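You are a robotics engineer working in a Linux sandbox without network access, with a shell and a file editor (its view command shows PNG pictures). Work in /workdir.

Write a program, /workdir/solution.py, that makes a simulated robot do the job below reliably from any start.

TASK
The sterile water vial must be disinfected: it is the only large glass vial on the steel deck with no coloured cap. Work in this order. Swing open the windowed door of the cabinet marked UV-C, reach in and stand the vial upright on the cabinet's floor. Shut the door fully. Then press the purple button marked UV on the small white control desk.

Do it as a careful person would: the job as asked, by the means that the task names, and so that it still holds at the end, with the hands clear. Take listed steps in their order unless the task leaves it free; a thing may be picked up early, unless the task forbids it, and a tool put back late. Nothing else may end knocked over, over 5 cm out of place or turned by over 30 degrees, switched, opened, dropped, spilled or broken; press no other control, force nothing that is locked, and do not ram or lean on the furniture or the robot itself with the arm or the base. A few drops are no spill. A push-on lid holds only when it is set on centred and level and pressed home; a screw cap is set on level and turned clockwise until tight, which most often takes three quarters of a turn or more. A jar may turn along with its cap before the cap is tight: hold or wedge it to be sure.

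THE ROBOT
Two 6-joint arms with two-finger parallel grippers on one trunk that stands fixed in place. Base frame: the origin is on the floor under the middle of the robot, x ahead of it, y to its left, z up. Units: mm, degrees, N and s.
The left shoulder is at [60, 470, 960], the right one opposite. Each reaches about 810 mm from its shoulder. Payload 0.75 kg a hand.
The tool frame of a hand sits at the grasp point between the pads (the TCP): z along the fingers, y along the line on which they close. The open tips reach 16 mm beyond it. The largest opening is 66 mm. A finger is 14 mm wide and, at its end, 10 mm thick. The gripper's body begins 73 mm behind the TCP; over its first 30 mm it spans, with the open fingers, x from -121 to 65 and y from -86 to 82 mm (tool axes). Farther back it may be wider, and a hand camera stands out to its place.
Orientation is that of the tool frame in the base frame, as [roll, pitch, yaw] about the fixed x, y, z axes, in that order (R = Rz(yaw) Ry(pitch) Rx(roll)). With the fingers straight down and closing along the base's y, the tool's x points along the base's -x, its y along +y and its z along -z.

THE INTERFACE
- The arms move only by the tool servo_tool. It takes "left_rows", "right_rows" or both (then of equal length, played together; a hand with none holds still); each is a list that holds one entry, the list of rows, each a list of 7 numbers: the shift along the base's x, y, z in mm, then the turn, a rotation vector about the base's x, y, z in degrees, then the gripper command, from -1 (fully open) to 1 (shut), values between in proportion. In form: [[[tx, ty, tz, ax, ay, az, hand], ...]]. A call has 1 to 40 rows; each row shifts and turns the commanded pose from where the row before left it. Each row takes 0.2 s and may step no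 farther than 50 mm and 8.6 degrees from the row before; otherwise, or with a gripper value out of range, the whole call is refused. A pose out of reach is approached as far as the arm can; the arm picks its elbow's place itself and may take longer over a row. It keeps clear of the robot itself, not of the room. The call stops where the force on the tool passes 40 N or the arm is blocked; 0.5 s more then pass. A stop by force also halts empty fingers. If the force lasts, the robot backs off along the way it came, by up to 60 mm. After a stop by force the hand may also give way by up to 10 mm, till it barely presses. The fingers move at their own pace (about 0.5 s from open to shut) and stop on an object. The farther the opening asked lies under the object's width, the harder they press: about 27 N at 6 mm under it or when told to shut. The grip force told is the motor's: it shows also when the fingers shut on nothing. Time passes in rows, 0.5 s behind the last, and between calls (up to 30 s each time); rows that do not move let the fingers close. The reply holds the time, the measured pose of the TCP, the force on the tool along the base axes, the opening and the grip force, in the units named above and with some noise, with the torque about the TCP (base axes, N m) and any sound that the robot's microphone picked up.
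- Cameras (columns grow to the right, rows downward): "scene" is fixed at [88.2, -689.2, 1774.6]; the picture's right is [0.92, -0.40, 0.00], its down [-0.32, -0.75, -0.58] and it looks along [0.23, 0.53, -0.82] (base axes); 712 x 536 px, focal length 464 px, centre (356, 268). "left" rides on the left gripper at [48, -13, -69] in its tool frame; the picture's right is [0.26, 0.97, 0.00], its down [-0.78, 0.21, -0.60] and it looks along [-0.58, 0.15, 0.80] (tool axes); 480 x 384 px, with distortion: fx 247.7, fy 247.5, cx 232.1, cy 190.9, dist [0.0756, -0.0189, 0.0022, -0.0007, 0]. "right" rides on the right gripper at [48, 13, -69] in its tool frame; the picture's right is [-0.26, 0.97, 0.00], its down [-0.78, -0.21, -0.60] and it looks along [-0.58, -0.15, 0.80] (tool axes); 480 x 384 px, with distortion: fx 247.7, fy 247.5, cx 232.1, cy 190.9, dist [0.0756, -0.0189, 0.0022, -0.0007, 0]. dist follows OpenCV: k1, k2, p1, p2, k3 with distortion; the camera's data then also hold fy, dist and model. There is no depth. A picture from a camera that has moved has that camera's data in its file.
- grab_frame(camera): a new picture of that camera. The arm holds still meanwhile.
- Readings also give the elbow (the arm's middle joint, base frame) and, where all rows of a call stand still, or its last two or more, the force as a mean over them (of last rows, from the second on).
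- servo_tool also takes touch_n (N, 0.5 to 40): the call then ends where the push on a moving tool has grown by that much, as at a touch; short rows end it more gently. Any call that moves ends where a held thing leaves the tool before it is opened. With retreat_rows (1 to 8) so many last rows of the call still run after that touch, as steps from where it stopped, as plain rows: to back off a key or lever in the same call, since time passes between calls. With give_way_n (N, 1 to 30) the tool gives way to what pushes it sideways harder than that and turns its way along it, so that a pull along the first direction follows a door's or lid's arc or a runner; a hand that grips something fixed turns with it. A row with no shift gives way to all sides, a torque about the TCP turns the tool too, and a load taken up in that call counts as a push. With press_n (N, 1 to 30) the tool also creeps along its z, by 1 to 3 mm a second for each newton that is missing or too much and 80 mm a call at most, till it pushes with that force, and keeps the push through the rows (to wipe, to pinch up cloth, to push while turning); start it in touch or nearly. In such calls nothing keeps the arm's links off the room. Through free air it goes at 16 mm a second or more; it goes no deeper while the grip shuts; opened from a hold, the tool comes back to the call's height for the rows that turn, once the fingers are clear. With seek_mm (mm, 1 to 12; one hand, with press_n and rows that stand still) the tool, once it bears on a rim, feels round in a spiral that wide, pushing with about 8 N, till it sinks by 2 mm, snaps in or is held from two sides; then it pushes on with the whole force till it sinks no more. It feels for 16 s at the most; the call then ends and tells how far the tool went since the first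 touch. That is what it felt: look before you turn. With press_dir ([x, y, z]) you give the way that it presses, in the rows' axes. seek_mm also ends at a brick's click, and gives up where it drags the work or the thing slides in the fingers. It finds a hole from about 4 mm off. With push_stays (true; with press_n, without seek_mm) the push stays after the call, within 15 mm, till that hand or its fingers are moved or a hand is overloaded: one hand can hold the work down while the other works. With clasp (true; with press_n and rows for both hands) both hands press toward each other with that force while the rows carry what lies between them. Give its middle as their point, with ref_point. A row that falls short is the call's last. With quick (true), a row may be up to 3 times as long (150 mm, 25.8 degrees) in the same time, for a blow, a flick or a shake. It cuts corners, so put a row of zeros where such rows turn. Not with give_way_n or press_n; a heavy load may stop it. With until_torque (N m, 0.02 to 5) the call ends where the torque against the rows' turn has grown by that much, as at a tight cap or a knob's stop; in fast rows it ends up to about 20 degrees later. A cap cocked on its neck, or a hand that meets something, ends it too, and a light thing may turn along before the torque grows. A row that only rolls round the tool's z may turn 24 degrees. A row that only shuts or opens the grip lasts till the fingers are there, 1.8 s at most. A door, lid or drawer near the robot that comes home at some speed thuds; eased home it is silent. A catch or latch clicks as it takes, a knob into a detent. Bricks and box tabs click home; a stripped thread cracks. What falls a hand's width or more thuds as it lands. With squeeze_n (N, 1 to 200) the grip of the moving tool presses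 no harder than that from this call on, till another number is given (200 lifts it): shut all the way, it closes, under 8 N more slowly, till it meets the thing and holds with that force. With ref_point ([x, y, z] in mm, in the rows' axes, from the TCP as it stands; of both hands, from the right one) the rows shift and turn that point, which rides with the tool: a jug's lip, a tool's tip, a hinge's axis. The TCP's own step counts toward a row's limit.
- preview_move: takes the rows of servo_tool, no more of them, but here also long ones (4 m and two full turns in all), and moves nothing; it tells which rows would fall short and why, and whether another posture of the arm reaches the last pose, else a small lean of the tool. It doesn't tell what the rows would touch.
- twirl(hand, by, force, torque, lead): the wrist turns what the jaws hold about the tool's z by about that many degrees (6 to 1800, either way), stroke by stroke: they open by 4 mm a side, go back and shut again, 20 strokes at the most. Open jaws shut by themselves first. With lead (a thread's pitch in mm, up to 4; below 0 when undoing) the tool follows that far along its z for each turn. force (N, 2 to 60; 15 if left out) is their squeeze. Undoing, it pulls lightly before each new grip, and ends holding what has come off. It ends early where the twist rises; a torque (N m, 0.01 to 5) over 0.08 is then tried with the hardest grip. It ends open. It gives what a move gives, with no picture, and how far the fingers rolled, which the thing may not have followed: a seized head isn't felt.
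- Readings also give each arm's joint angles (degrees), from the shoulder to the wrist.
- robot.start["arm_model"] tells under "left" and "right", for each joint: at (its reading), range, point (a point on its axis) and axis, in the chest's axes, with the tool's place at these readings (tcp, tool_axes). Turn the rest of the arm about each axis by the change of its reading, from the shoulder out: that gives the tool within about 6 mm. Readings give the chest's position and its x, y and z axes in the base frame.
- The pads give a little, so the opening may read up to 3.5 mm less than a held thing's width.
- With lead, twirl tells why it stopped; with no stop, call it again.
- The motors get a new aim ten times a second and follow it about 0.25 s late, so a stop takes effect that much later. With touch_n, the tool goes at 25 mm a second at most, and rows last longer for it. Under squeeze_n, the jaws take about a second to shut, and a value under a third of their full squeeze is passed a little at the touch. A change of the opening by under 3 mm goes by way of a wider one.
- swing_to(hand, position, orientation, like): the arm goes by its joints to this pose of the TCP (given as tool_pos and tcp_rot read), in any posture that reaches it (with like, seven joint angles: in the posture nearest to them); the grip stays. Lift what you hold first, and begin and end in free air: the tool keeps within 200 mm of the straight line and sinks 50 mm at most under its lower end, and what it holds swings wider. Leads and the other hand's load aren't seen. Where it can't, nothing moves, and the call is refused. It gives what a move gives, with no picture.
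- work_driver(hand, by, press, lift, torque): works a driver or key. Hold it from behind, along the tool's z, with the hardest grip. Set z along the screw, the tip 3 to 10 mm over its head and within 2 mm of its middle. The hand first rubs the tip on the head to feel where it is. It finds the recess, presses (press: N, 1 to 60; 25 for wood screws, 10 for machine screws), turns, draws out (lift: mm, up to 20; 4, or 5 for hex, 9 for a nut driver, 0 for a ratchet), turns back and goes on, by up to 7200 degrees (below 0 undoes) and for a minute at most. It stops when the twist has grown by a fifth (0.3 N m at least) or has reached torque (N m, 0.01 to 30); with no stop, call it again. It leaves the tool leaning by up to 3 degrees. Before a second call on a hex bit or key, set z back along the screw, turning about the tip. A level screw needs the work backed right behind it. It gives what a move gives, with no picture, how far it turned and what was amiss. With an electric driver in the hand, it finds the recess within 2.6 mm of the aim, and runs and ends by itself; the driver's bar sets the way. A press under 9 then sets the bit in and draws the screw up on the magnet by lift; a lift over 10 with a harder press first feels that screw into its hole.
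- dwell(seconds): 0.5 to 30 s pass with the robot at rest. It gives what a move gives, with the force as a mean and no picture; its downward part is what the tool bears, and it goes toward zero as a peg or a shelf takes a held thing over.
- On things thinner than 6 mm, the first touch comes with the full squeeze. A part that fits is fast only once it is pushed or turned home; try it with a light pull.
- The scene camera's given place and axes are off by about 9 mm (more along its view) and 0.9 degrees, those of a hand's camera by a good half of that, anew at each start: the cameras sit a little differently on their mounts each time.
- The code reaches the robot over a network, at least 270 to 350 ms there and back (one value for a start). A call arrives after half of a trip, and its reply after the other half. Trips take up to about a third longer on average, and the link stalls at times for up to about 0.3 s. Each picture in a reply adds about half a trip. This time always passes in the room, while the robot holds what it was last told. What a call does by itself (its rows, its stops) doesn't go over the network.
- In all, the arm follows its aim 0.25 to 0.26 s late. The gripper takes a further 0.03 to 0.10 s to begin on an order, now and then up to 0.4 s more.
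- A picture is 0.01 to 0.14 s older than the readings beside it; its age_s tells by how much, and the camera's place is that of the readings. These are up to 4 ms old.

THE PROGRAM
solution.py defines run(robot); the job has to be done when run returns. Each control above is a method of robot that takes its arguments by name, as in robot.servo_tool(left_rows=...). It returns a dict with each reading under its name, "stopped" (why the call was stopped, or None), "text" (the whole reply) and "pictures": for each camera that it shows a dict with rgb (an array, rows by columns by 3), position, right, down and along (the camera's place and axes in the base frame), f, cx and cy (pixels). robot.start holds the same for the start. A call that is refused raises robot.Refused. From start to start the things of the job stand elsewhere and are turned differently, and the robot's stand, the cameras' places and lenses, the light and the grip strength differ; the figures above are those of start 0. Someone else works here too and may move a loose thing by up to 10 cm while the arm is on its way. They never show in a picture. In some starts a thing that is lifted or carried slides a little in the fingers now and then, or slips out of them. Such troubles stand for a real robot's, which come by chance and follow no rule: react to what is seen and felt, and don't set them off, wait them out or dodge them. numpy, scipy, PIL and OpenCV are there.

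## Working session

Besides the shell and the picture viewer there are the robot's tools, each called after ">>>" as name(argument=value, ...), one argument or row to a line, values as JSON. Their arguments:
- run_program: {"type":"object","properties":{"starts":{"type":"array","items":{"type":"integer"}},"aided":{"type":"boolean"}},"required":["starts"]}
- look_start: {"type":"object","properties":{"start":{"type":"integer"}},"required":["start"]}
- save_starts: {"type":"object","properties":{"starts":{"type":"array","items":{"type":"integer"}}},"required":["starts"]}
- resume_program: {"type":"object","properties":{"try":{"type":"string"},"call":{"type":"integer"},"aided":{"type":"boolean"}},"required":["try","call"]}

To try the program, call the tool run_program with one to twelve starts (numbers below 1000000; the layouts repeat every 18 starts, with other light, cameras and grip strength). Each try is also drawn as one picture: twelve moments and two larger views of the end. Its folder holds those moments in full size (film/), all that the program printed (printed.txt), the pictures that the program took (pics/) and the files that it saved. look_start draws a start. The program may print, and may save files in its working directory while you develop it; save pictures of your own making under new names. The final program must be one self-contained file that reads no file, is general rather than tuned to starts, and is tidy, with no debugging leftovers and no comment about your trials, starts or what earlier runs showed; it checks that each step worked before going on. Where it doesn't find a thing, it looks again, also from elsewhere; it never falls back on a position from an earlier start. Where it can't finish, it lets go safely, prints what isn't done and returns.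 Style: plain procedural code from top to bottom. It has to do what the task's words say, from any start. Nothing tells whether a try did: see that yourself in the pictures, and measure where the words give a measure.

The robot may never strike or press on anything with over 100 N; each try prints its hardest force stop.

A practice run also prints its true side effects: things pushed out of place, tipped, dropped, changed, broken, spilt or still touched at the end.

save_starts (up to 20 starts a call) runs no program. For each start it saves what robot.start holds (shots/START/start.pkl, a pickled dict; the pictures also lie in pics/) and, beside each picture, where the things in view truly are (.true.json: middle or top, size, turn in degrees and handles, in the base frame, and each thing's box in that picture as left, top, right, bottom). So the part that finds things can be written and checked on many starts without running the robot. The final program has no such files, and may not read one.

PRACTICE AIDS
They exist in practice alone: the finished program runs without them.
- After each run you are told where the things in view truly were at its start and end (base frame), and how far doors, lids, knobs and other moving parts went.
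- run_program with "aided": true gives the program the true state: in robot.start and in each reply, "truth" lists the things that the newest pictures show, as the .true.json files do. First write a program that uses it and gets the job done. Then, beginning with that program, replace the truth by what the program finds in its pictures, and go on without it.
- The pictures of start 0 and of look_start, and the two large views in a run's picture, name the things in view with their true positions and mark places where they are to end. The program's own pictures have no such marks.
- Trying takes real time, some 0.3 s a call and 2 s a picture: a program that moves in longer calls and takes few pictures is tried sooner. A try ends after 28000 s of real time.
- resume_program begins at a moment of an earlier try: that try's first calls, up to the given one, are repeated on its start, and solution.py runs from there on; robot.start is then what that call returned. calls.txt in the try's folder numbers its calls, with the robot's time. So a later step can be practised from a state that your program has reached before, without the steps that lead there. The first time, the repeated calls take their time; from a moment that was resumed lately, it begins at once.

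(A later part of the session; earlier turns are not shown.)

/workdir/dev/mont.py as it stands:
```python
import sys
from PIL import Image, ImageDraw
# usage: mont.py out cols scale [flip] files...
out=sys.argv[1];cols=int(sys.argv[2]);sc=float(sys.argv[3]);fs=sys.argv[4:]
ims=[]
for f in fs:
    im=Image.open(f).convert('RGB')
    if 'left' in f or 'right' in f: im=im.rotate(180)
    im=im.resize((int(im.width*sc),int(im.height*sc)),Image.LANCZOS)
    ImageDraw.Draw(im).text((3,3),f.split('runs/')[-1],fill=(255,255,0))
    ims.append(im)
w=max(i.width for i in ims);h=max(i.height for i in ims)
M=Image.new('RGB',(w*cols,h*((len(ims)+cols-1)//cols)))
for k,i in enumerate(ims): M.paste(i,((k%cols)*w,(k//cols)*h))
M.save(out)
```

View /tmp/m.png

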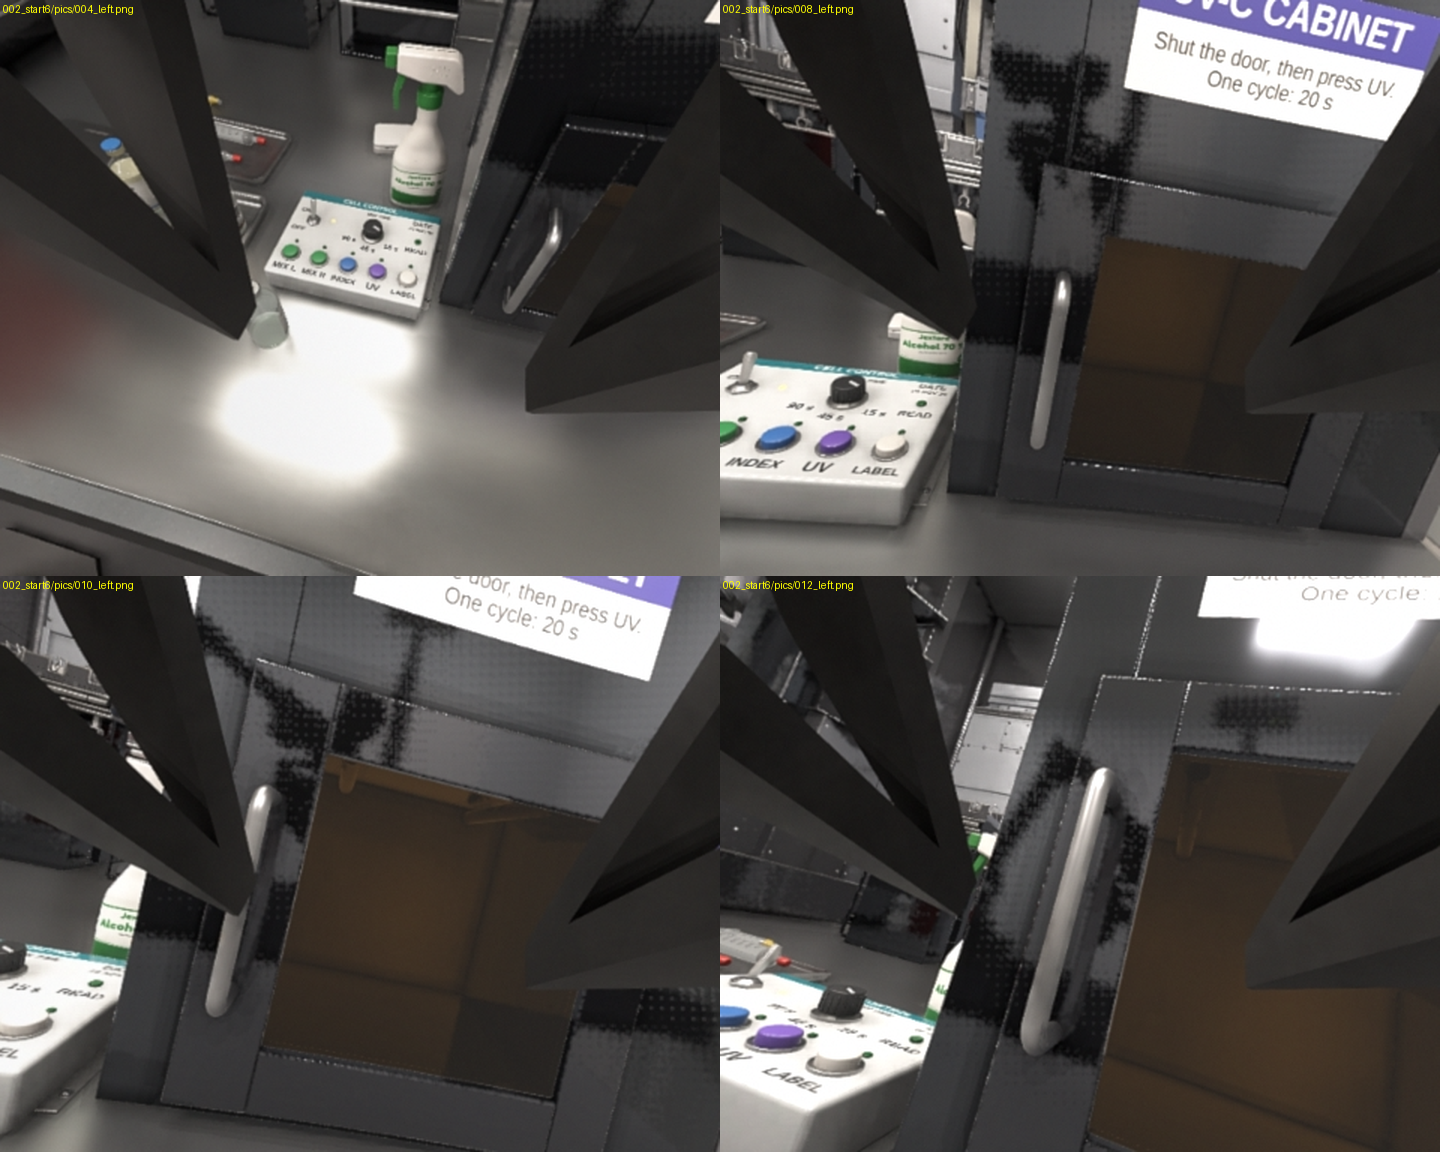

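```bash
cd /workdir; cat > dev/util.py <<'E'
import pickle, json, numpy as np, cv2
from scipy.spatial.transform import Rotation as Rot
from scipy.optimize import least_squares
def load(s): return pickle.load(open(f'/workdir/shots/{s}/start.pkl','rb'))
def truth(s): return {t['name']:t for t in json.load(open(f'/workdir/shots/{s}/pics/000_scene.true.json'))['things']}
def origin(s):
    p=truth(s)['ultraviolet cabinet door']['pivot']; return np.array([p[0],p[1],0.])
def camRt(p):
    R=np.array([p['right'],p['down'],p['along']],float).T
    u,_,v=np.linalg.svd(R); return u@v,np.array(p['position'],float)
def proj(p,R,t,X):
    c=(np.asarray(X,float)-t)@R
    z=np.maximum(c[...,2],1e-3)
    x=c[...,0]/z;y=c[...,1]/z
    if 'dist' in p:
        k1,k2,p1,p2,k3=p['dist'];r2=np.minimum(x*x+y*y,2.5)
        g=1+k1*r2+k2*r2*r2+k3*r2**3
        x,y=x*g+2*p1*x*y+p2*(r2+2*x*x),y*g+p1*(r2+2*y*y)+2*p2*x*y
    return np.stack([p['f']*x+p['cx'],p.get('fy',p['f'])*y+p['cy']],-1)
def undist(p,uv):
    K=np.array([[p['f'],0,p['cx']],[0,p.get('fy',p['f']),p['cy']],[0,0,1]])
    n=cv2.undistortPointsIter(np.asarray(uv,float).reshape(-1,1,2),K,np.array(p.get('dist',np.zeros(5)),float),None,None,(3,30,1e-9)).reshape(-1,2)
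    return np.c_[n,np.ones(len(n))]
def ortho(p,R,t,o,ex,ey,w,h,res):
    a,b=np.meshgrid(np.arange(0,w,1/res),np.arange(0,h,1/res))
    X=np.asarray(o,float)+a[...,None]*np.asarray(ex,float)+b[...,None]*np.asarray(ey,float)
    uv=proj(p,R,t,X).astype(np.float32)
    return cv2.remap(p['rgb'],uv[...,0],uv[...,1],cv2.INTER_CUBIC)
def save(n,im): cv2.imwrite(n,im[...,::-1])
E
cat > dev/geo1.py <<'E'
from util import *
BY=[421.5,462.3,503.1,543.9]
B=np.array([[17,y,825.] for y in BY])
def blobs(rgb):
    hsv=cv2.cvtColor(cv2.GaussianBlur(rgb,(0,0),0.6).astype(np.float32)/255,cv2.COLOR_RGB2HSV)
    out={}
    for n,(a,b) in dict(p=(245,300),b=(195,232),g=(105,165)).items():
        m=((hsv[...,0]>a)&(hsv[...,0]<b)&(hsv[...,1]>0.28)&(hsv[...,2]>0.25)).astype(np.uint8)
        k,l,st,c=cv2.connectedComponentsWithStats(m)
        out[n]=[(c[i],st[i,4]) for i in range(1,k) if st[i,4]>12]
    return out
def sign(p,R,t):
    rgb=p['rgb']; hsv=cv2.cvtColor(rgb.astype(np.float32)/255,cv2.COLOR_RGB2HSV)
    g=rgb.astype(float)
    m=((g.min(2)>190)|((hsv[...,0]>230)&(hsv[...,0]<270)&(hsv[...,1]>0.25)&(hsv[...,2]>0.45))).astype(np.uint8)
    m=cv2.morphologyEx(m,cv2.MORPH_CLOSE,np.ones((3,3)))
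    m=cv2.morphologyEx(m,cv2.MORPH_OPEN,np.ones((3,3)))
    c0=proj(p,R,t,[12,150,1170])
    cs,_=cv2.findContours(m,cv2.RETR_EXTERNAL,cv2.CHAIN_APPROX_NONE)
    for c in cs:
        if cv2.pointPolygonTest(c,tuple(map(float,c0)),True)>-5 and cv2.contourArea(c)>800:
            q=cv2.approxPolyDP(cv2.convexHull(c),5,True).reshape(-1,2)
            if len(q)!=4: return None
            pts=c.reshape(-1,2).astype(float);L=[]
            for i in range(4):
                a,b=q[i],q[(i+1)%4];d=(b-a)/np.linalg.norm(b-a);n=np.array([d[1],-d[0]])
                if n@(a-q.mean(0))<0:n=-n
                s=(pts-a)@d/np.linalg.norm(b-a);sel=(abs((pts-a)@n)<3)&(s>.1)&(s<.9)
                vx,vy,x,y=cv2.fitLine(pts[sel].astype(np.float32),cv2.DIST_HUBER,0,.01,.01).ravel()
                x+=.5*n[0];y+=.5*n[1]
                L.append(np.cross([x,y,1],[x+vx,y+vy,1]))
            C=np.array([np.cross(L[i-1],L[i]) for i in range(4)]);C=C[:,:2]/C[:,2:]
            if C.min()<3 or C[:,0].max()>rgb.shape[1]-3: return None
            G=proj(p,R,t,[[12,250,1220],[12,50,1220],[12,50,1120],[12,250,1120]])
            from scipy.optimize import linear_sum_assignment as lsa
            return C[lsa((((G-G.mean(0))[:,None]-(C-C.mean(0))[None])**2).sum(2))[1]]
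obs=[]
for s in range(18):
    p=load(s)['pictures']['scene'];R,t=camRt(p);t=t-origin(s)
    bl=blobs(p['rgb']);pb=proj(p,R,t,B);ob=[]
    if bl['p']:
        d=min((c-pb[0] for c,a in bl['p']),key=np.linalg.norm)
        if np.linalg.norm(d)<25:
            for i,k in enumerate('pbgg'):
                c=min((c for c,a in bl[k]),key=lambda c:np.linalg.norm(c-pb[i]-d),default=None)
                if c is not None and np.linalg.norm(c-pb[i]-d)<2.5: ob.append((i,c))
    sg=sign(p,R,t)
    print(s,len(ob),sg is not None)
    if sg is not None and len(ob)>=2: obs.append((s,p,R,t,ob,sg))
def S(x): return np.array([[x[0],x[1],x[3]],[x[0],x[2],x[3]],[x[0],x[2],x[4]],[x[0],x[1],x[4]]])
def f(x):
    r=[]
    for k,(s,p,R,t,ob,sg) in enumerate(obs):
        e=x[5+6*k:11+6*k];R2=Rot.from_rotvec(np.radians(e[:3])).as_matrix()@R;t2=t+e[3:]
        r+=list(((proj(p,R2,t2,S(x))-sg)/.5).ravel())
        for i,c in ob: r+=list((proj(p,R2,t2,B[i])-c)/.5)
        r+=list(e[:3]/.6)+list(e[3:]/6)
    return r
x=least_squares(f,np.r_[12,250,50,1220,1120,np.zeros(6*len(obs))],loss='soft_l1')
print(x.x[:5],np.sqrt(np.diag(np.linalg.inv(x.jac.T@x.jac)))[:5],np.std(x.fun))
cams={}
for k,(s,p,R,t,ob,sg) in enumerate(obs):
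    e=x.x[5+6*k:11+6*k];print(s,e.round(1));cams[s]=(Rot.from_rotvec(np.radians(e[:3])).as_matrix()@R,t+e[3:])
pickle.dump(cams,open('/workdir/dev/cams.pkl','wb'))
E
cd dev; python3 geo1.py
```

```text
0 4 True
1 3 True
2 4 False
3 4 True
4 3 True
5 4 True
6 4 True
7 4 True
8 2 False
9 4 True
10 2 True
11 3 False
12 4 True
13 4 True
14 2 True
15 2 True
16 0 False
17 4 True
[  15.68529106  244.42785045   44.25984096 1198.77129422 1123.56634351] [0.69295377 0.74967661 0.9606578  0.83569596 0.76173073] 1.4553265644303428
0 [-0.4 -0.5 -0.4 -0.1  1.8 -2.7]
1 [ 0.4  0.9  0.3 -7.5  1.   0.2]
3 [ 0.4 -0.6 -0.4 12.5  2.8 10.9]
4 [-0.7 -0.   0.5  6.3 -7.3 -5.5]
5 [-0.8  0.1 -0.5  0.3  0.3 -6.2]
6 [-0.4 -0.1  0.7 -2.9  0.2 -0.2]
7 [ 0.2 -0.1 -0.5  0.8  7.8 -9.5]
9 [-0.1 -0.4 -0.8  1.3  0.4  5.2]
10 [-0.1 -0.2 -0.2 -5.4 -0.2  5.4]
12 [-0.1  0.4 -0.8 -0.5 -4.8 -3.3]
13 [ 0.1 -0.5 -0.1  4.9  1.6  1.8]
14 [ 0.2  0.   0.  -0.7  7.1  4.2]
15 [ 0.6  0.7  1.1 -1.2  2.4 -0.6]
17 [ 0.3 -0.9  0.  -2.7  0.2  0.4]
```

```bash
cd /workdir/dev; cat >> util.py <<'E'
def grid(im,x0,dx,y0,dy,res,step=20,lab=40):
    im=np.ascontiguousarray(im);ov=im.copy();H,W=im.shape[:2]
    for v in range(-2000,2000,step):
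        u=int(round((v-x0)*dx*res))
        if 0<=u<W:
            cv2.line(ov,(u,0),(u,H),(255,255,0),1)
            if v%lab==0: cv2.putText(im,str(v),(u+1,10),0,.35,(255,60,60),1);cv2.putText(ov,str(v),(u+1,10),0,.35,(255,60,60),1)
        u=int(round((v-y0)*dy*res))
        if 0<=u<H:
            cv2.line(ov,(0,u),(W,u),(255,255,0),1)
            if v%lab==0: cv2.putText(im,str(v),(1,u-1),0,.35,(255,60,60),1);cv2.putText(ov,str(v),(1,u-1),0,.35,(255,60,60),1)
    return cv2.addWeighted(im,.8,ov,.2,0)
E
cat > geo2.py <<'E'
from util import *
cams=pickle.load(open('cams.pkl','rb'))
ims=[]
for s in [1,6]:
    p=load(s)['pictures']['scene'];R,t=cams[s]
    im=ortho(p,R,t,[0,400,1340],[0,-1,0],[0,0,-1],540,580,1.6)
    im=(255*(im/255.)**.6).astype(np.uint8)
    ims.append(grid(im,400,-1,1340,-1,1.6))
save('/tmp/a.png',np.hstack(ims))
ims=[]
for s in [2,13]:
    p=load(s)['pictures']['scene'];R,t=cams[s]
    im=ortho(p,R,t,[150,600,818],[0,-1,0],[-1,0,0],270,200,3.2)
    ims.append(grid(im,600,-1,150,-1,3.2,10,20))
save('/tmp/b.png',np.hstack(ims))
E
python3 geo2.py
```

```text
Traceback (most recent call last):
  File "/workdir/dev/geo2.py", line 12, in <module>
    p=load(s)['pictures']['scene'];R,t=cams[s]
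                                       ~~~~^^^
KeyError: 2
```

View /tmp/a.png

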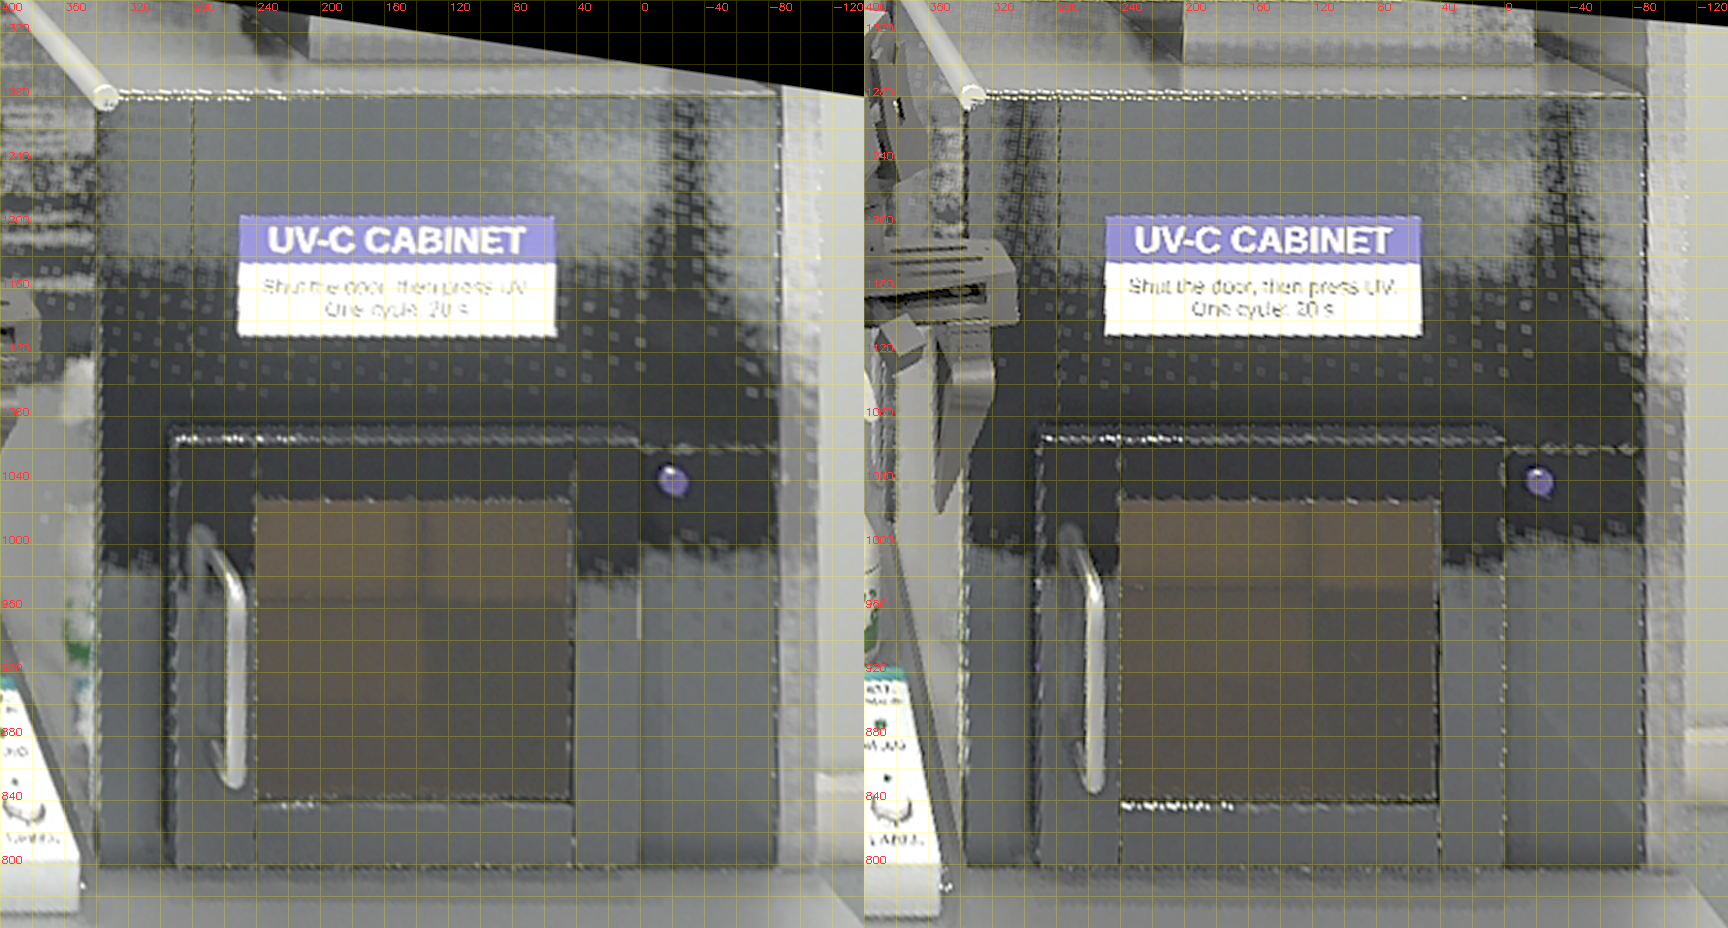

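View /tmp/b.png

```text
The path /tmp/b.png does not exist. Please provide a valid path.
```

```bash
cd /workdir/dev; cat > geo2.py <<'E'
from util import *
cams=pickle.load(open('cams.pkl','rb'))
ims=[]
for s in [13,15]:
    p=load(s)['pictures']['scene'];R,t=cams[s]
    im=ortho(p,R,t,[150,600,818],[0,-1,0],[-1,0,0],270,200,3.2)
    ims.append(grid(im,600,-1,150,-1,3.2,10,20))
save('/tmp/b.png',np.hstack(ims))
# table edge: ortho at z=833 and deck at z=780, base frame
ims=[]
for s in [5,15,6,14]:
    p=load(s)['pictures']['scene'];R,t=cams[s];t=t+origin(s)
    im=ortho(p,R,t,[400,600,833],[0,-1,0],[-1,0,0],1100,500,.75)
    im=(255*(im/255.)**.6).astype(np.uint8)
    ims.append(grid(im,600,-1,400,-1,.75,50,50))
save('/tmp/c.png',np.vstack([np.hstack(ims[:2]),np.hstack(ims[2:])]))
E
python3 geo2.py
```

```text
(no output)
```

View /tmp/b.png

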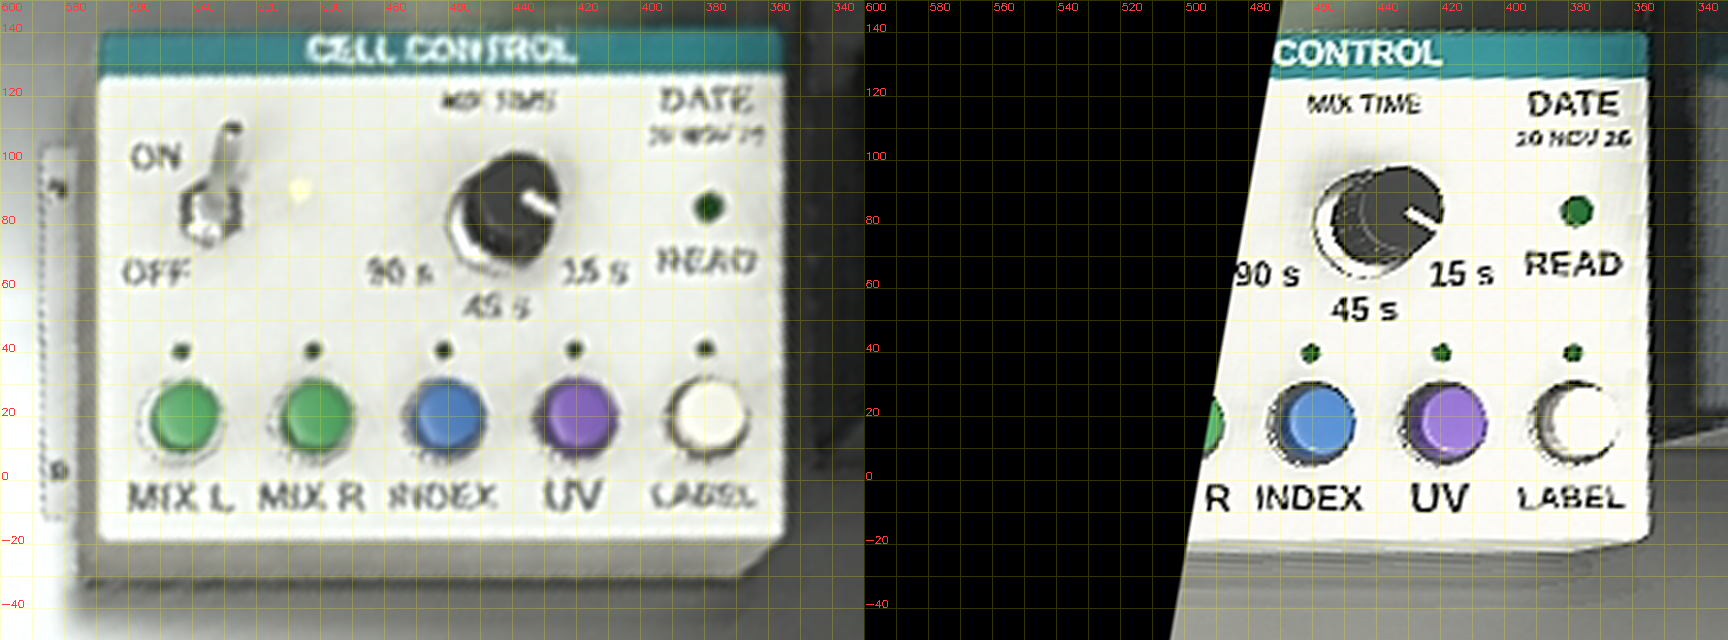

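View /tmp/c.png

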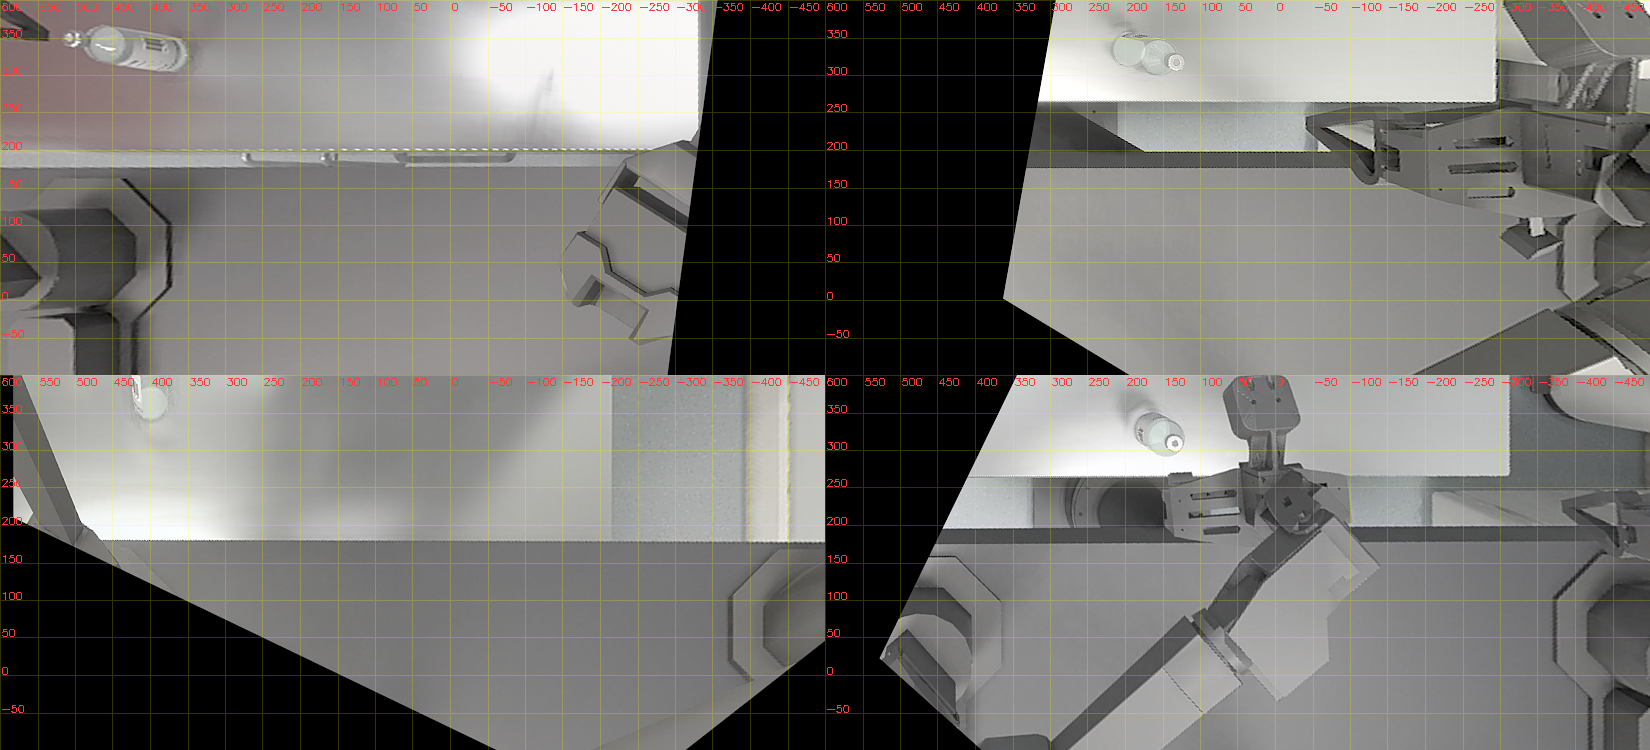

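```bash
cd /workdir/dev; cat > kin.py <<'E'
import numpy as np
from scipy.spatial.transform import Rotation as Rot
SIDE={'left':1,'right':-1}
LIM=np.array([[-175,175],[-104,70],[2,178],[-175,175],[-105,126],[-175,175]])
def rot(ax,deg): return Rot.from_euler(ax,deg,degrees=True).as_matrix()
def orient(yaw,pitch,roll=0):
    return rot('ZYZ',[yaw,90+pitch,roll])
def fk(hand,q):
    s=-SIDE[hand];sh=np.array([60,470*SIDE[hand],960.])
    Ru=rot('ZY',[s*q[0],q[1]]);el=sh+Ru@[59.55,0,300]
    Rf=Ru@rot('y',q[2]);w=el+Rf[:,2]*300
    R=Rf@rot('ZYZ',[s*q[3],q[4],s*q[5]])
    return w+200*R[:,2],R,el,w
def ik(hand,p,R,br=1):
    s=-SIDE[hand];sh=np.array([60,470*SIDE[hand],960.])
    w=p-200*R[:,2]-sh;d=np.linalg.norm(w);U=np.hypot(59.55,300)
    if d>U+300: return None
    a=np.degrees(np.arctan2(w[1],w[0]));el=np.degrees(np.arctan2(np.hypot(w[0],w[1]),w[2]))
    A=np.degrees(np.arccos((U*U+d*d-300**2)/(2*U*d)));C=np.degrees(np.arccos((300**2+d*d-U*U)/(600*d)))
    q1=el-A-np.degrees(np.arctan2(59.55,300));q2=el+C-q1
    e=Rot.from_matrix(rot('ZY',[a,q1+q2]).T@R).as_euler('ZYZ',degrees=True)
    if br<0: e=np.array([e[0]+180,-e[1],e[2]+180]);e=(e+180)%360-180
    return np.array([s*a,q1,q2,s*e[0],e[1],s*e[2]])
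if __name__=='__main__':
    np.set_printoptions(precision=0,suppress=True)
    print(fk('left',[71.4,25.8,105.7,-85.3,62.4,126.1])[0], ik('left',np.array([376.9,82.6,933.2]),rot('xyz',[178.2,68.8,178.0])), np.abs(orient(0,20)-rot('xyz',[180,70,180])).max())
    for H in [(494,-135),(494,-285),(544,-235),(544,-135)]:
        print(H)
        for th in range(0,91,15):
            p=np.array([*H,0])+rot('z',th)@[-32,265,940]
            R=orient(th+22,10);q=ik('right',p,R,-1)
            print('  ',th,p,q, None if q is None else np.linalg.norm(fk('right',q)[3]-[60,-470,960]).round())
E
python3 kin.py
```

```text
[377.  82. 933.] [ 71.  26. 106. -85.  62. 126.] 2.220446049250313e-16
(494, -135)
   0 [462. 130. 940.] [ 67.  58.  51.  86. -45. -74.] 570.0
   15 [395. 113. 940.] [ 69.  43.  81.  59. -38. -46.] 497.0
   30 [334.  78. 940.] [ 69.  32. 103.  28. -37. -20.] 422.0
   45 [284.  30. 940.] [ 65.  23. 120.  -3. -43.   2.] 351.0
   60 [249. -30. 940.] [ 57.  16. 133. -32. -53.  16.] 293.0
   75 [230. -97. 940.] [ 42.  12. 140. -62. -65.  25.] 263.0
   90 [ 229. -167.  940.] [ 26.  13. 138. -91. -79.  29.] 271.0
(494, -285)
   0 [462. -20. 940.] [ 60.  33.  99.  56. -46. -39.] 436.0
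   15 [395. -37. 940.] [ 61.  24. 118.  33. -46. -20.] 361.0
   30 [334. -72. 940.] [ 58.  15. 135.   8. -50.  -4.] 288.0
   45 [ 284. -120.  940.] [ 49.   8. 148. -21. -57.   9.] 224.0
   60 [ 249. -180.  940.] [ 30.   4. 155. -56. -68.  18.] 187.0
   75 [ 230. -247.  940.] [  8.   5. 153. -93. -80.  22.] 196.0
   90 [ 229. -317.  940.] [  -7.   10.  144. -120.  -93.   23.] 245.0
(544, -235)
   0 [512.  30. 940.] [ 58.  44.  79.  64. -40. -50.] 504.0
   15 [445.  13. 940.] [ 58.  32. 101.  35. -38. -25.] 429.0
   30 [384. -22. 940.] [ 55.  23. 119.   5. -42.  -3.] 357.0
   45 [334. -70. 940.] [ 48.  16. 133. -24. -51.  12.] 295.0
   60 [ 299. -130.  940.] [ 34.  12. 141. -55. -63.  22.] 256.0
   75 [ 280. -197.  940.] [ 18.  12. 141. -85. -76.  27.] 256.0
   90 [ 279. -267.  940.] [   4.   16.  133. -111.  -90.   29.] 294.0
(544, -135)
   0 [512. 130. 940.] [ 63.  65.  36.  92. -40. -84.] 591.0
   15 [445. 113. 940.] [ 64.  46.  74.  57. -32. -47.] 517.0
   30 [384.  78. 940.] [ 63.  34.  97.  20. -33. -15.] 443.0
   45 [334.  30. 940.] [ 58.  25. 115. -13. -41.   9.] 375.0
   60 [299. -30. 940.] [ 49.  19. 127. -42. -53.  22.] 324.0
   75 [280. -97. 940.] [ 36.  17. 132. -70. -67.  30.] 302.0
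   90 [ 279. -167.  940.] [ 22.  19. 128. -95. -81.  34.] 317.0
```

```bash
cd /workdir; cat > dev/base0.py <<'E'
import pickle
np.set_printoptions(precision=1,suppress=True,linewidth=160)
class S: pass
st=S(); st.log=[]
def pose(h): return np.array(st.r[h+'_tool_pos']),rot('xyz',st.r[h+'_tcp_rot'])
def keep(tag,h,r):
    st.r=r; st.log.append((tag,h,r))
    p,R=pose(h);a,A=st.aim[h]
    print(f"{r['clock']:6.1f} {tag:10s} {h[0]} p",p,'err',p-a,np.degrees(Rot.from_matrix(R@A.T).as_rotvec()),'F',np.array(r[h+'_force']),'w',r[h+'_grip_width'],r[h+'_finger_force'],'q',np.round(np.delete(r[h+'_joint angles'],2)),r['stopped'] or '',[l for l in r['text'].split('\n') if 'sound' in l or 'hear' in l] or '')
def swing(h,p,R,br,tag='swing'):
    q=ik(h,np.array(p,float),R,br)
    r=st.robot.swing_to(hand=h,position=[float(x) for x in p],orientation=list(Rot.from_matrix(R).as_euler('xyz',degrees=True)),like=list(np.insert(q,2,0)))
    st.aim[h]=(np.array(p,float),R);keep(tag,h,r)
def glide(h,poses,w=None,step=15,turn=4,hold=0,tag='glide',**kw):
    if w is not None: st.grip[h]=1-2*w/66
    rows=[];p0,R0=st.aim[h]
    for p,R in poses:
        p=np.array(p,float);rv=np.degrees(Rot.from_matrix(R@R0.T).as_rotvec())
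        n=int(max(1,np.ceil(np.linalg.norm(p-p0)/step),np.ceil(np.linalg.norm(rv)/turn)))
        rows+=[[*((p-p0)/n),*(rv/n),st.grip[h]]]*n;p0,R0=p,R
    rows+=[[0]*6+[st.grip[h]]]*hold
    st.aim[h]=(p0,R0)
    for i in range(0,len(rows),40):
        r=st.robot.servo_tool(**{h+'_rows':[[[float(x) for x in row] for row in rows[i:i+40]]]},**kw);keep(tag,h,r)
        if r['stopped']: st.aim[h]=pose(h);return False
    return True
def shot(c,tag=''):
    r=st.robot.grab_frame(camera=c);r['state']=st.r;st.log.append(('pic '+tag,c,r));return r
def begin(robot):
    st.robot=robot;st.r=robot.start;st.aim={h:pose(h) for h in SIDE};st.grip={h:-1 for h in SIDE};st.log.append(('start','',robot.start))
def tr(n,r=None): return [t for t in (r or st.r)['truth'] if t['name']==n][0]
def run(robot):
    begin(robot)
    try: main()
    finally: pickle.dump(st.log,open('log.pkl','wb'))
E
cat > dev/t1.py <<'E'
def main():
    H=np.array(tr('ultraviolet cabinet door')['pivot'])
    def hp(th,back=0,z=940,rel=20):
        R=orient(th+rel,10);return H+rot('z',th)@[-32,265,z]-back*R[:,2],R
    swing('left',(330,330,1100),orient(0,75),1)
    swing('right',(310,-470,1080),orient(0,90),1)
    swing('right',(300,-200,1080),orient(40,40),-1)
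    swing('right',*hp(0,170,960),-1)
    for k in range(2): glide('right',[st.aim['right']],tag='still')
    shot('right');shot('scene')
    glide('right',[hp(0,90)],hold=1);shot('right')
    glide('right',[hp(0,45)],w=44,hold=1);shot('right')
    glide('right',[hp(0,4)],step=8,hold=1);shot('right');shot('scene')
    glide('right',[hp(0,4)],w=0,hold=3);shot('right')
    for a in [3,6,15,30,45,60,75]:
        glide('right',[hp(t,4) for t in np.arange(max(0,a-15) if a>15 else {3:0,6:3,15:6}[a],a,3)+3],tag=f'door{a}')
    r=shot('scene');print(tr('ultraviolet cabinet door',r));shot('right')
    swing('left',H+(-200,330,1030),orient(-20,45),1);shot('left')
    glide('left',[(H+(-150,230,950),orient(-20,45))],hold=1);shot('left')
    glide('left',[(H+(-80,190,930),orient(-15,40))],hold=1);shot('left');shot('scene')
    glide('left',[(H+(-200,330,1030),orient(-20,45))],hold=1)
    for a in [45,15,6,3,0,-1.5]:
        b={45:75,15:45,6:15,3:6,0:3,-1.5:0}[a]
        glide('right',[hp(t,4) for t in np.linspace(b,a,int((b-a)/3)+2)[1:]],tag=f'door{a}')
    glide('right',[st.aim['right']],w=44,hold=3)
    glide('right',[hp(0,90)],hold=1);shot('right')
E
cat > dev/mk0.sh <<'E'
#!/bin/bash
cd /workdir; (sed '/^if __name__/,$d' dev/kin.py; cat dev/base0.py dev/$1) > solution.py
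E
chmod +x dev/mk0.sh; dev/mk0.sh t1.py
```

```text
(no output)
```

>>> run_program(
  starts=[6],
  aided=true,
)

```text
start 6: the program ran to its end; ended at 67 s after 43 calls; force stops 1, the hardest at 45 N; side effects: none; picture: runs/003_start6/film.png
truly, at the start (base frame, mm): ultraviolet cabinet door middle [500.0, 15.0, 930.0], turned to 0.0 degrees (shut 0.0, open 120.0); sterile water vial middle [407.0, 402.0, 833.0], turned 118.0 degrees; ultraviolet start button middle [511.0, 286.0, 822.0], slid to -0.0 (shut 0.0, open 4.0); carousel index button middle [511.0, 327.0, 822.0], slid to -0.0 (shut 0.0, open 4.0); label print button middle [511.0, 246.0, 822.0], slid to -0.0 (shut 0.0, open 4.0); right mixer button middle [511.0, 368.0, 822.0], slid to -0.0 (shut 0.0, open 4.0); left mixer button middle [511.0, 409.0, 822.0], slid to -0.0 (shut 0.0, open 4.0); mix time dial middle [573.0, 310.0, 828.0], turned to -60.0 degrees (shut -60.0, open 60.0); flip cap middle [553.0, 532.0, 893.0], turned -96.0 degrees; cell power switch middle [583.0, 400.0, 838.0], turned to 22.0 degrees (shut -22.0, open 22.0); spray bottle trigger middle [695.0, 310.0, 960.0], turned to -0.0 degrees (shut 0.0, open 20.0)
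truly, at the end (base frame, mm): ultraviolet cabinet door middle [500.0, 15.0, 930.0], turned to -0.0 degrees (shut 0.0, open 120.0); sterile water vial middle [407.0, 402.0, 833.0], turned 118.0 degrees; carousel index button middle [511.0, 327.0, 822.0], slid to -0.0 (shut 0.0, open 4.0); right mixer button middle [511.0, 368.0, 822.0], slid to -0.0 (shut 0.0, open 4.0); left mixer button middle [511.0, 409.0, 822.0], slid to -0.0 (shut 0.0, open 4.0); spray bottle middle [700.0, 280.0, 892.0], turned -80.0 degrees; spray bottle trigger middle [695.0, 310.0, 960.0], turned to -0.0 degrees (shut 0.0, open 20.0)
truly, parts that move: ultraviolet cabinet door turns from 0 (shut) to 120 (open) degrees: 0 at the start, 0 to 0 on the way, -0 at the end; ultraviolet start button slides from 0 (shut) to 4 (open) mm: -0 at the start, -0 to -0 on the way, -0 at the end; carousel index button slides from 0 (shut) to 4 (open) mm: -0 at the start, -0 to -0 on the way, -0 at the end; label print button slides from 0 (shut) to 4 (open) mm: -0 at the start, -0 to -0 on the way, -0 at the end; right mixer button slides from 0 (shut) to 4 (open) mm: -0 at the start, -0 to -0 on the way, -0 at the end; left mixer button slides from 0 (shut) to 4 (open) mm: -0 at the start, -0 to -0 on the way, -0 at the end; mix time dial turns from -60 (shut) to 60 (open) degrees: -60 at the start, -60 to -60 on the way, -60 at the end; cell power switch turns from -22 (shut) to 22 (open) degrees: 22 at the start, 22 to 22 on the way, 22 at the end
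  0.9] F [ 4.6 16.1 -8.3] w 0.0 16.4 q [ 70.  32. 103.  32. -37. -23.]  
  29.2 door45     r p [283.4  28.5 937.3] err [ 1.1  2.3 -3.4] [-0.7  0.7  0.9] F [ 4.7 14.3 -7.8] w 0.0 16.5 q [ 66.  22. 121.  -0. -42.   0.]  
  31.0 door60     r p [248.5 -31.6 941.9] err [0.7 2.5 1.2] [-0.3  0.9  0.7] F [ 6.6 12.4 -8.6] w 0.0 16.3 q [ 57.  15. 134. -30. -51.  16.]  
  32.8 door75     r p [229.9 -99.2 946.8] err [-0.2  2.   6.1] [0.2 1.4 0.7] F [ 7.4  9.8 -9.5] w 0.0 17.2 q [ 42.  11. 141. -61. -64.  27.]  
{'name': 'ultraviolet cabinet door', 'centre': [500.0, 15.0, 930.0], 'handles': [[462.0, 130.0, 930.0]], 'moves': 'turns', 'axis': [0.0, 0.0, 1.0], 'pivot': [494.0, -135.0, 0.0], 'now': -0.0, 'shut_open': [0.0, 120.0]}
  35.4 swing      l p [ 294.9  195.8 1023.2] err [ 0.9  0.8 -6.8] [1.1 1.1 0.5] F [ 4.6 -8.   2.6] w 66.0 0.1 q [ 66. -17. 126. -43.  47.  69.]  
  38.8 glide      l p [342.2  99.2 943.9] err [-1.8  4.2 -6.1] [0.8 0.4 0. ] F [-7.2 10.6  1. ] w 66.0 0.0 q [ 65.   9. 114. -55.  38.  84.]  
  41.5 glide      l p [410.9  55.9 923.3] err [-3.1  0.9 -6.7] [ 0.8  0.8 -0.2] F [-8.2 12.6  1.1] w 66.0 0.1 q [ 61.  23.  98. -62.  38.  90.]  
  46.1 glide      l p [ 294.6  194.1 1021.8] err [ 0.6 -0.9 -8.2] [0.8 0.5 0.4] F [  7.  -10.3  -0.4] w 66.0 0.0 q [ 66. -17. 126. -45.  47.  71.]  
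  49.1 door45     r p [282.9  23.  953. ] err [ 0.6 -3.2 12.3] [ 0.7 -0.1  0.9] F [ -4.3 -12.6   3.2] w 0.0 16.9 q [ 66.  20. 122.  -1. -43.   1.]  
  52.1 door15     r p [388.6 111.3 949. ] err [-2.7  0.9  8.3] [-0.1 -0.4  1.6] F [ -5.5 -16.    3.5] w 0.0 16.1 q [ 70.  41.  82.  60. -38. -48.]  
  53.7 door6      r p [428.  123.6 948.3] err [-2.9  0.1  7.6] [-0.  -0.6  1.5] F [ -7.6 -19.9   4.2] w 0.0 16.4 q [ 69.  50.  66.  76. -42. -63.]  
  55.0 door3      r p [442.3 127.3 947.7] err [-2.2  0.9  7. ] [-0.1 -0.5  1.2] F [ -8.1 -22.3   3.9] w 0.0 16.6 q [ 69.  53.  58.  81. -44. -69.]  
  56.2 door0      r p [456.6 131.3 947.1] err [-1.7  2.6  6.4] [-0.4 -0.6  1.2] F [ -9.8 -25.    3.6] w 0.0 16.4 q [ 68.  58.  50.  86. -46. -76.]  
  57.2 door-1.5   r p [462.7 132.1 948. ] err [-2.5  2.6  7.3] [-0.1 -0.6  1.3] F [ -9.9 -25.5   4. ] w 0.0 16.7 q [ 68.  60.  46.  89. -47. -78.]  
  63.6 glide      r p [465.6 126.6 946.9] err [ 0.4 -2.9  6.2] [-0.3 -0.5 -0.5] F [-17.7 -23.7   4.6] w 38.2 0.1 q [ 68.  60.  46.  90. -49. -78.]  
  66.0 glide      r p [380.8 100.3 941.1] err [  2.1   0.6 -14.5] [-2.1 -0.1  0.6] F [ 6.2 21.8 -7.7] w 44.3 0.0 q [ 75.  46.  73.  82. -54. -64.]
```

```bash
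cd /workdir; R=runs/003_start6; head -16 $R/printed.txt | cut -c1-220; ls $R/pics/*.png | xargs -n1 basename | tr '\n' ' '; python3 dev/mont.py /tmp/m.png 3 1.2 $(ls $R/pics/*_right.png | sed -n 2,6p) $(ls $R/pics/*_scene.png | sed -n 3p)
```

```text
   1.4 swing      l p [ 331.5  327.7 1093.5] err [ 1.5 -2.3 -6.5] [ 0.9  1.7 -0.1] F [ 9.  -6.4  7.1] w 66.0 0.0 q [ 33. -17. 102.  -8.  84.  33.]  
   2.9 swing      r p [ 314.5 -472.5 1074.5] err [ 4.5 -2.5 -5.5] [ 0.   1.1 -0.1] F [12.  -2.6  5. ] w 65.9 0.1 q [ -0. -19. 107.   0.  93.  -0.]  
   7.0 swing      r p [ 302.7 -198.8 1072.5] err [ 2.7  1.2 -7.5] [-0.7  0.7 -0.5] F [8.2 8.4 1.1] w 65.9 0.1 q [  54.  -26.  126.  160.  -34. -153.]  
   9.4 swing      r p [305.4  69.3 980.2] err [ 0.7 -3.4 -9.3] [-1.2  0.6 -0.2] F [ -1.1 -17.5   3. ] w 65.9 0.0 q [ 83.  35.  86.  86. -61. -62.]  
  10.4 still      r p [305.2  70.  980.3] err [ 0.5 -2.7 -9.2] [-1.1  0.5 -0.2] F [ -0.8 -15.5   1.7] w 65.9 0.1 q [ 83.  35.  86.  86. -61. -62.]  
  11.4 still      r p [305.1  70.2 980.5] err [ 0.4 -2.5 -9. ] [-1.1  0.5 -0.2] F [ -0.6 -14.1   2.2] w 65.9 0.1 q [ 83.  35.  86.  86. -61. -62.]  
  14.5 glide      r p [376.2  98.1 946.4] err [-2.5 -1.6 -9.2] [-0.8  0.5 -0.3] F [ -6.4 -19.6   4.4] w 65.9 0.0 q [ 75.  46.  73.  83. -55. -63.]  
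  16.7 glide      r p [417.4 113.  937.6] err [ -3.   -1.8 -10.2] [-0.8  0.5  0.2] F [ -7.4 -22.1   3.6] w 44.0 0.0 q [ 72.  51.  63.  84. -51. -67.]  
  19.1 glide      r p [438.3 122.8 933. ] err [-20.   -5.9  -7.7] [-0.   1.3 -0.7] F [-7.3 -3.6  4.7] w 41.5 0.0 q [ 70.  56.  55.  87. -49. -72.] stopped in row 6 (right hand): the force on the tool passed its limit at 
  21.7 glide      r p [457.  129.2 947.3] err [-1.3  0.5  6.6] [-0.3 -0.5  0.8] F [-10.5 -22.8   4.2] w 0.0 16.7 q [ 68.  57.  50.  86. -47. -75.]  
  23.1 door3      r p [448.1 124.9 919.7] err [  3.6  -1.5 -21. ] [-2.1  0.5  0.4] F [10.5 25.9 -8.2] w 0.0 17.2 q [ 68.  56.  57.  82. -44. -70.]  
  24.1 door6      r p [434.5 123.8 922.3] err [  3.6   0.3 -18.4] [-1.9  0.3  0.5] F [ 9.7 23.6 -8.4] w 0.0 16.8 q [ 69.  53.  63.  78. -43. -65.]  
  25.5 door15     r p [394.9 110.1 927.9] err [  3.6  -0.3 -12.8] [-1.6  0.2  0.3] F [ 7.3 17.7 -8.7] w 0.0 16.8 q [ 70.  44.  80.  62. -39. -49.]  
  27.3 door30     r p [331.   78.5 932.2] err [-0.3  3.  -8.5] [-1.1  0.6  0.9] F [ 4.6 16.1 -8.3] w 0.0 16.4 q [ 70.  32. 103.  32. -37. -23.]  
  29.2 door45     r p [283.4  28.5 937.3] err [ 1.1  2.3 -3.4] [-0.7  0.7  0.9] F [ 4.7 14.3 -7.8] w 0.0 16.5 q [ 66.  22. 121.  -0. -42.   0.]  
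  31.0 door60     r p [248.5 -31.6 941.9] err [0.7 2.5 1.2] [-0.3  0.9  0.7] F [ 6.6 12.4 -8.6] w 0.0 16.3 q [ 57.  15. 134. -30. -51.  16.]  
000_left.png 000_right.png 000_scene.png 008_right.png 009_scene.png 011_right.png 013_right.png 016_right.png 017_scene.png 019_right.png 029_scene.png 030_right.png 032_left.png 035_left.png 037_left.png 038_scene.png 051_right.png 
```

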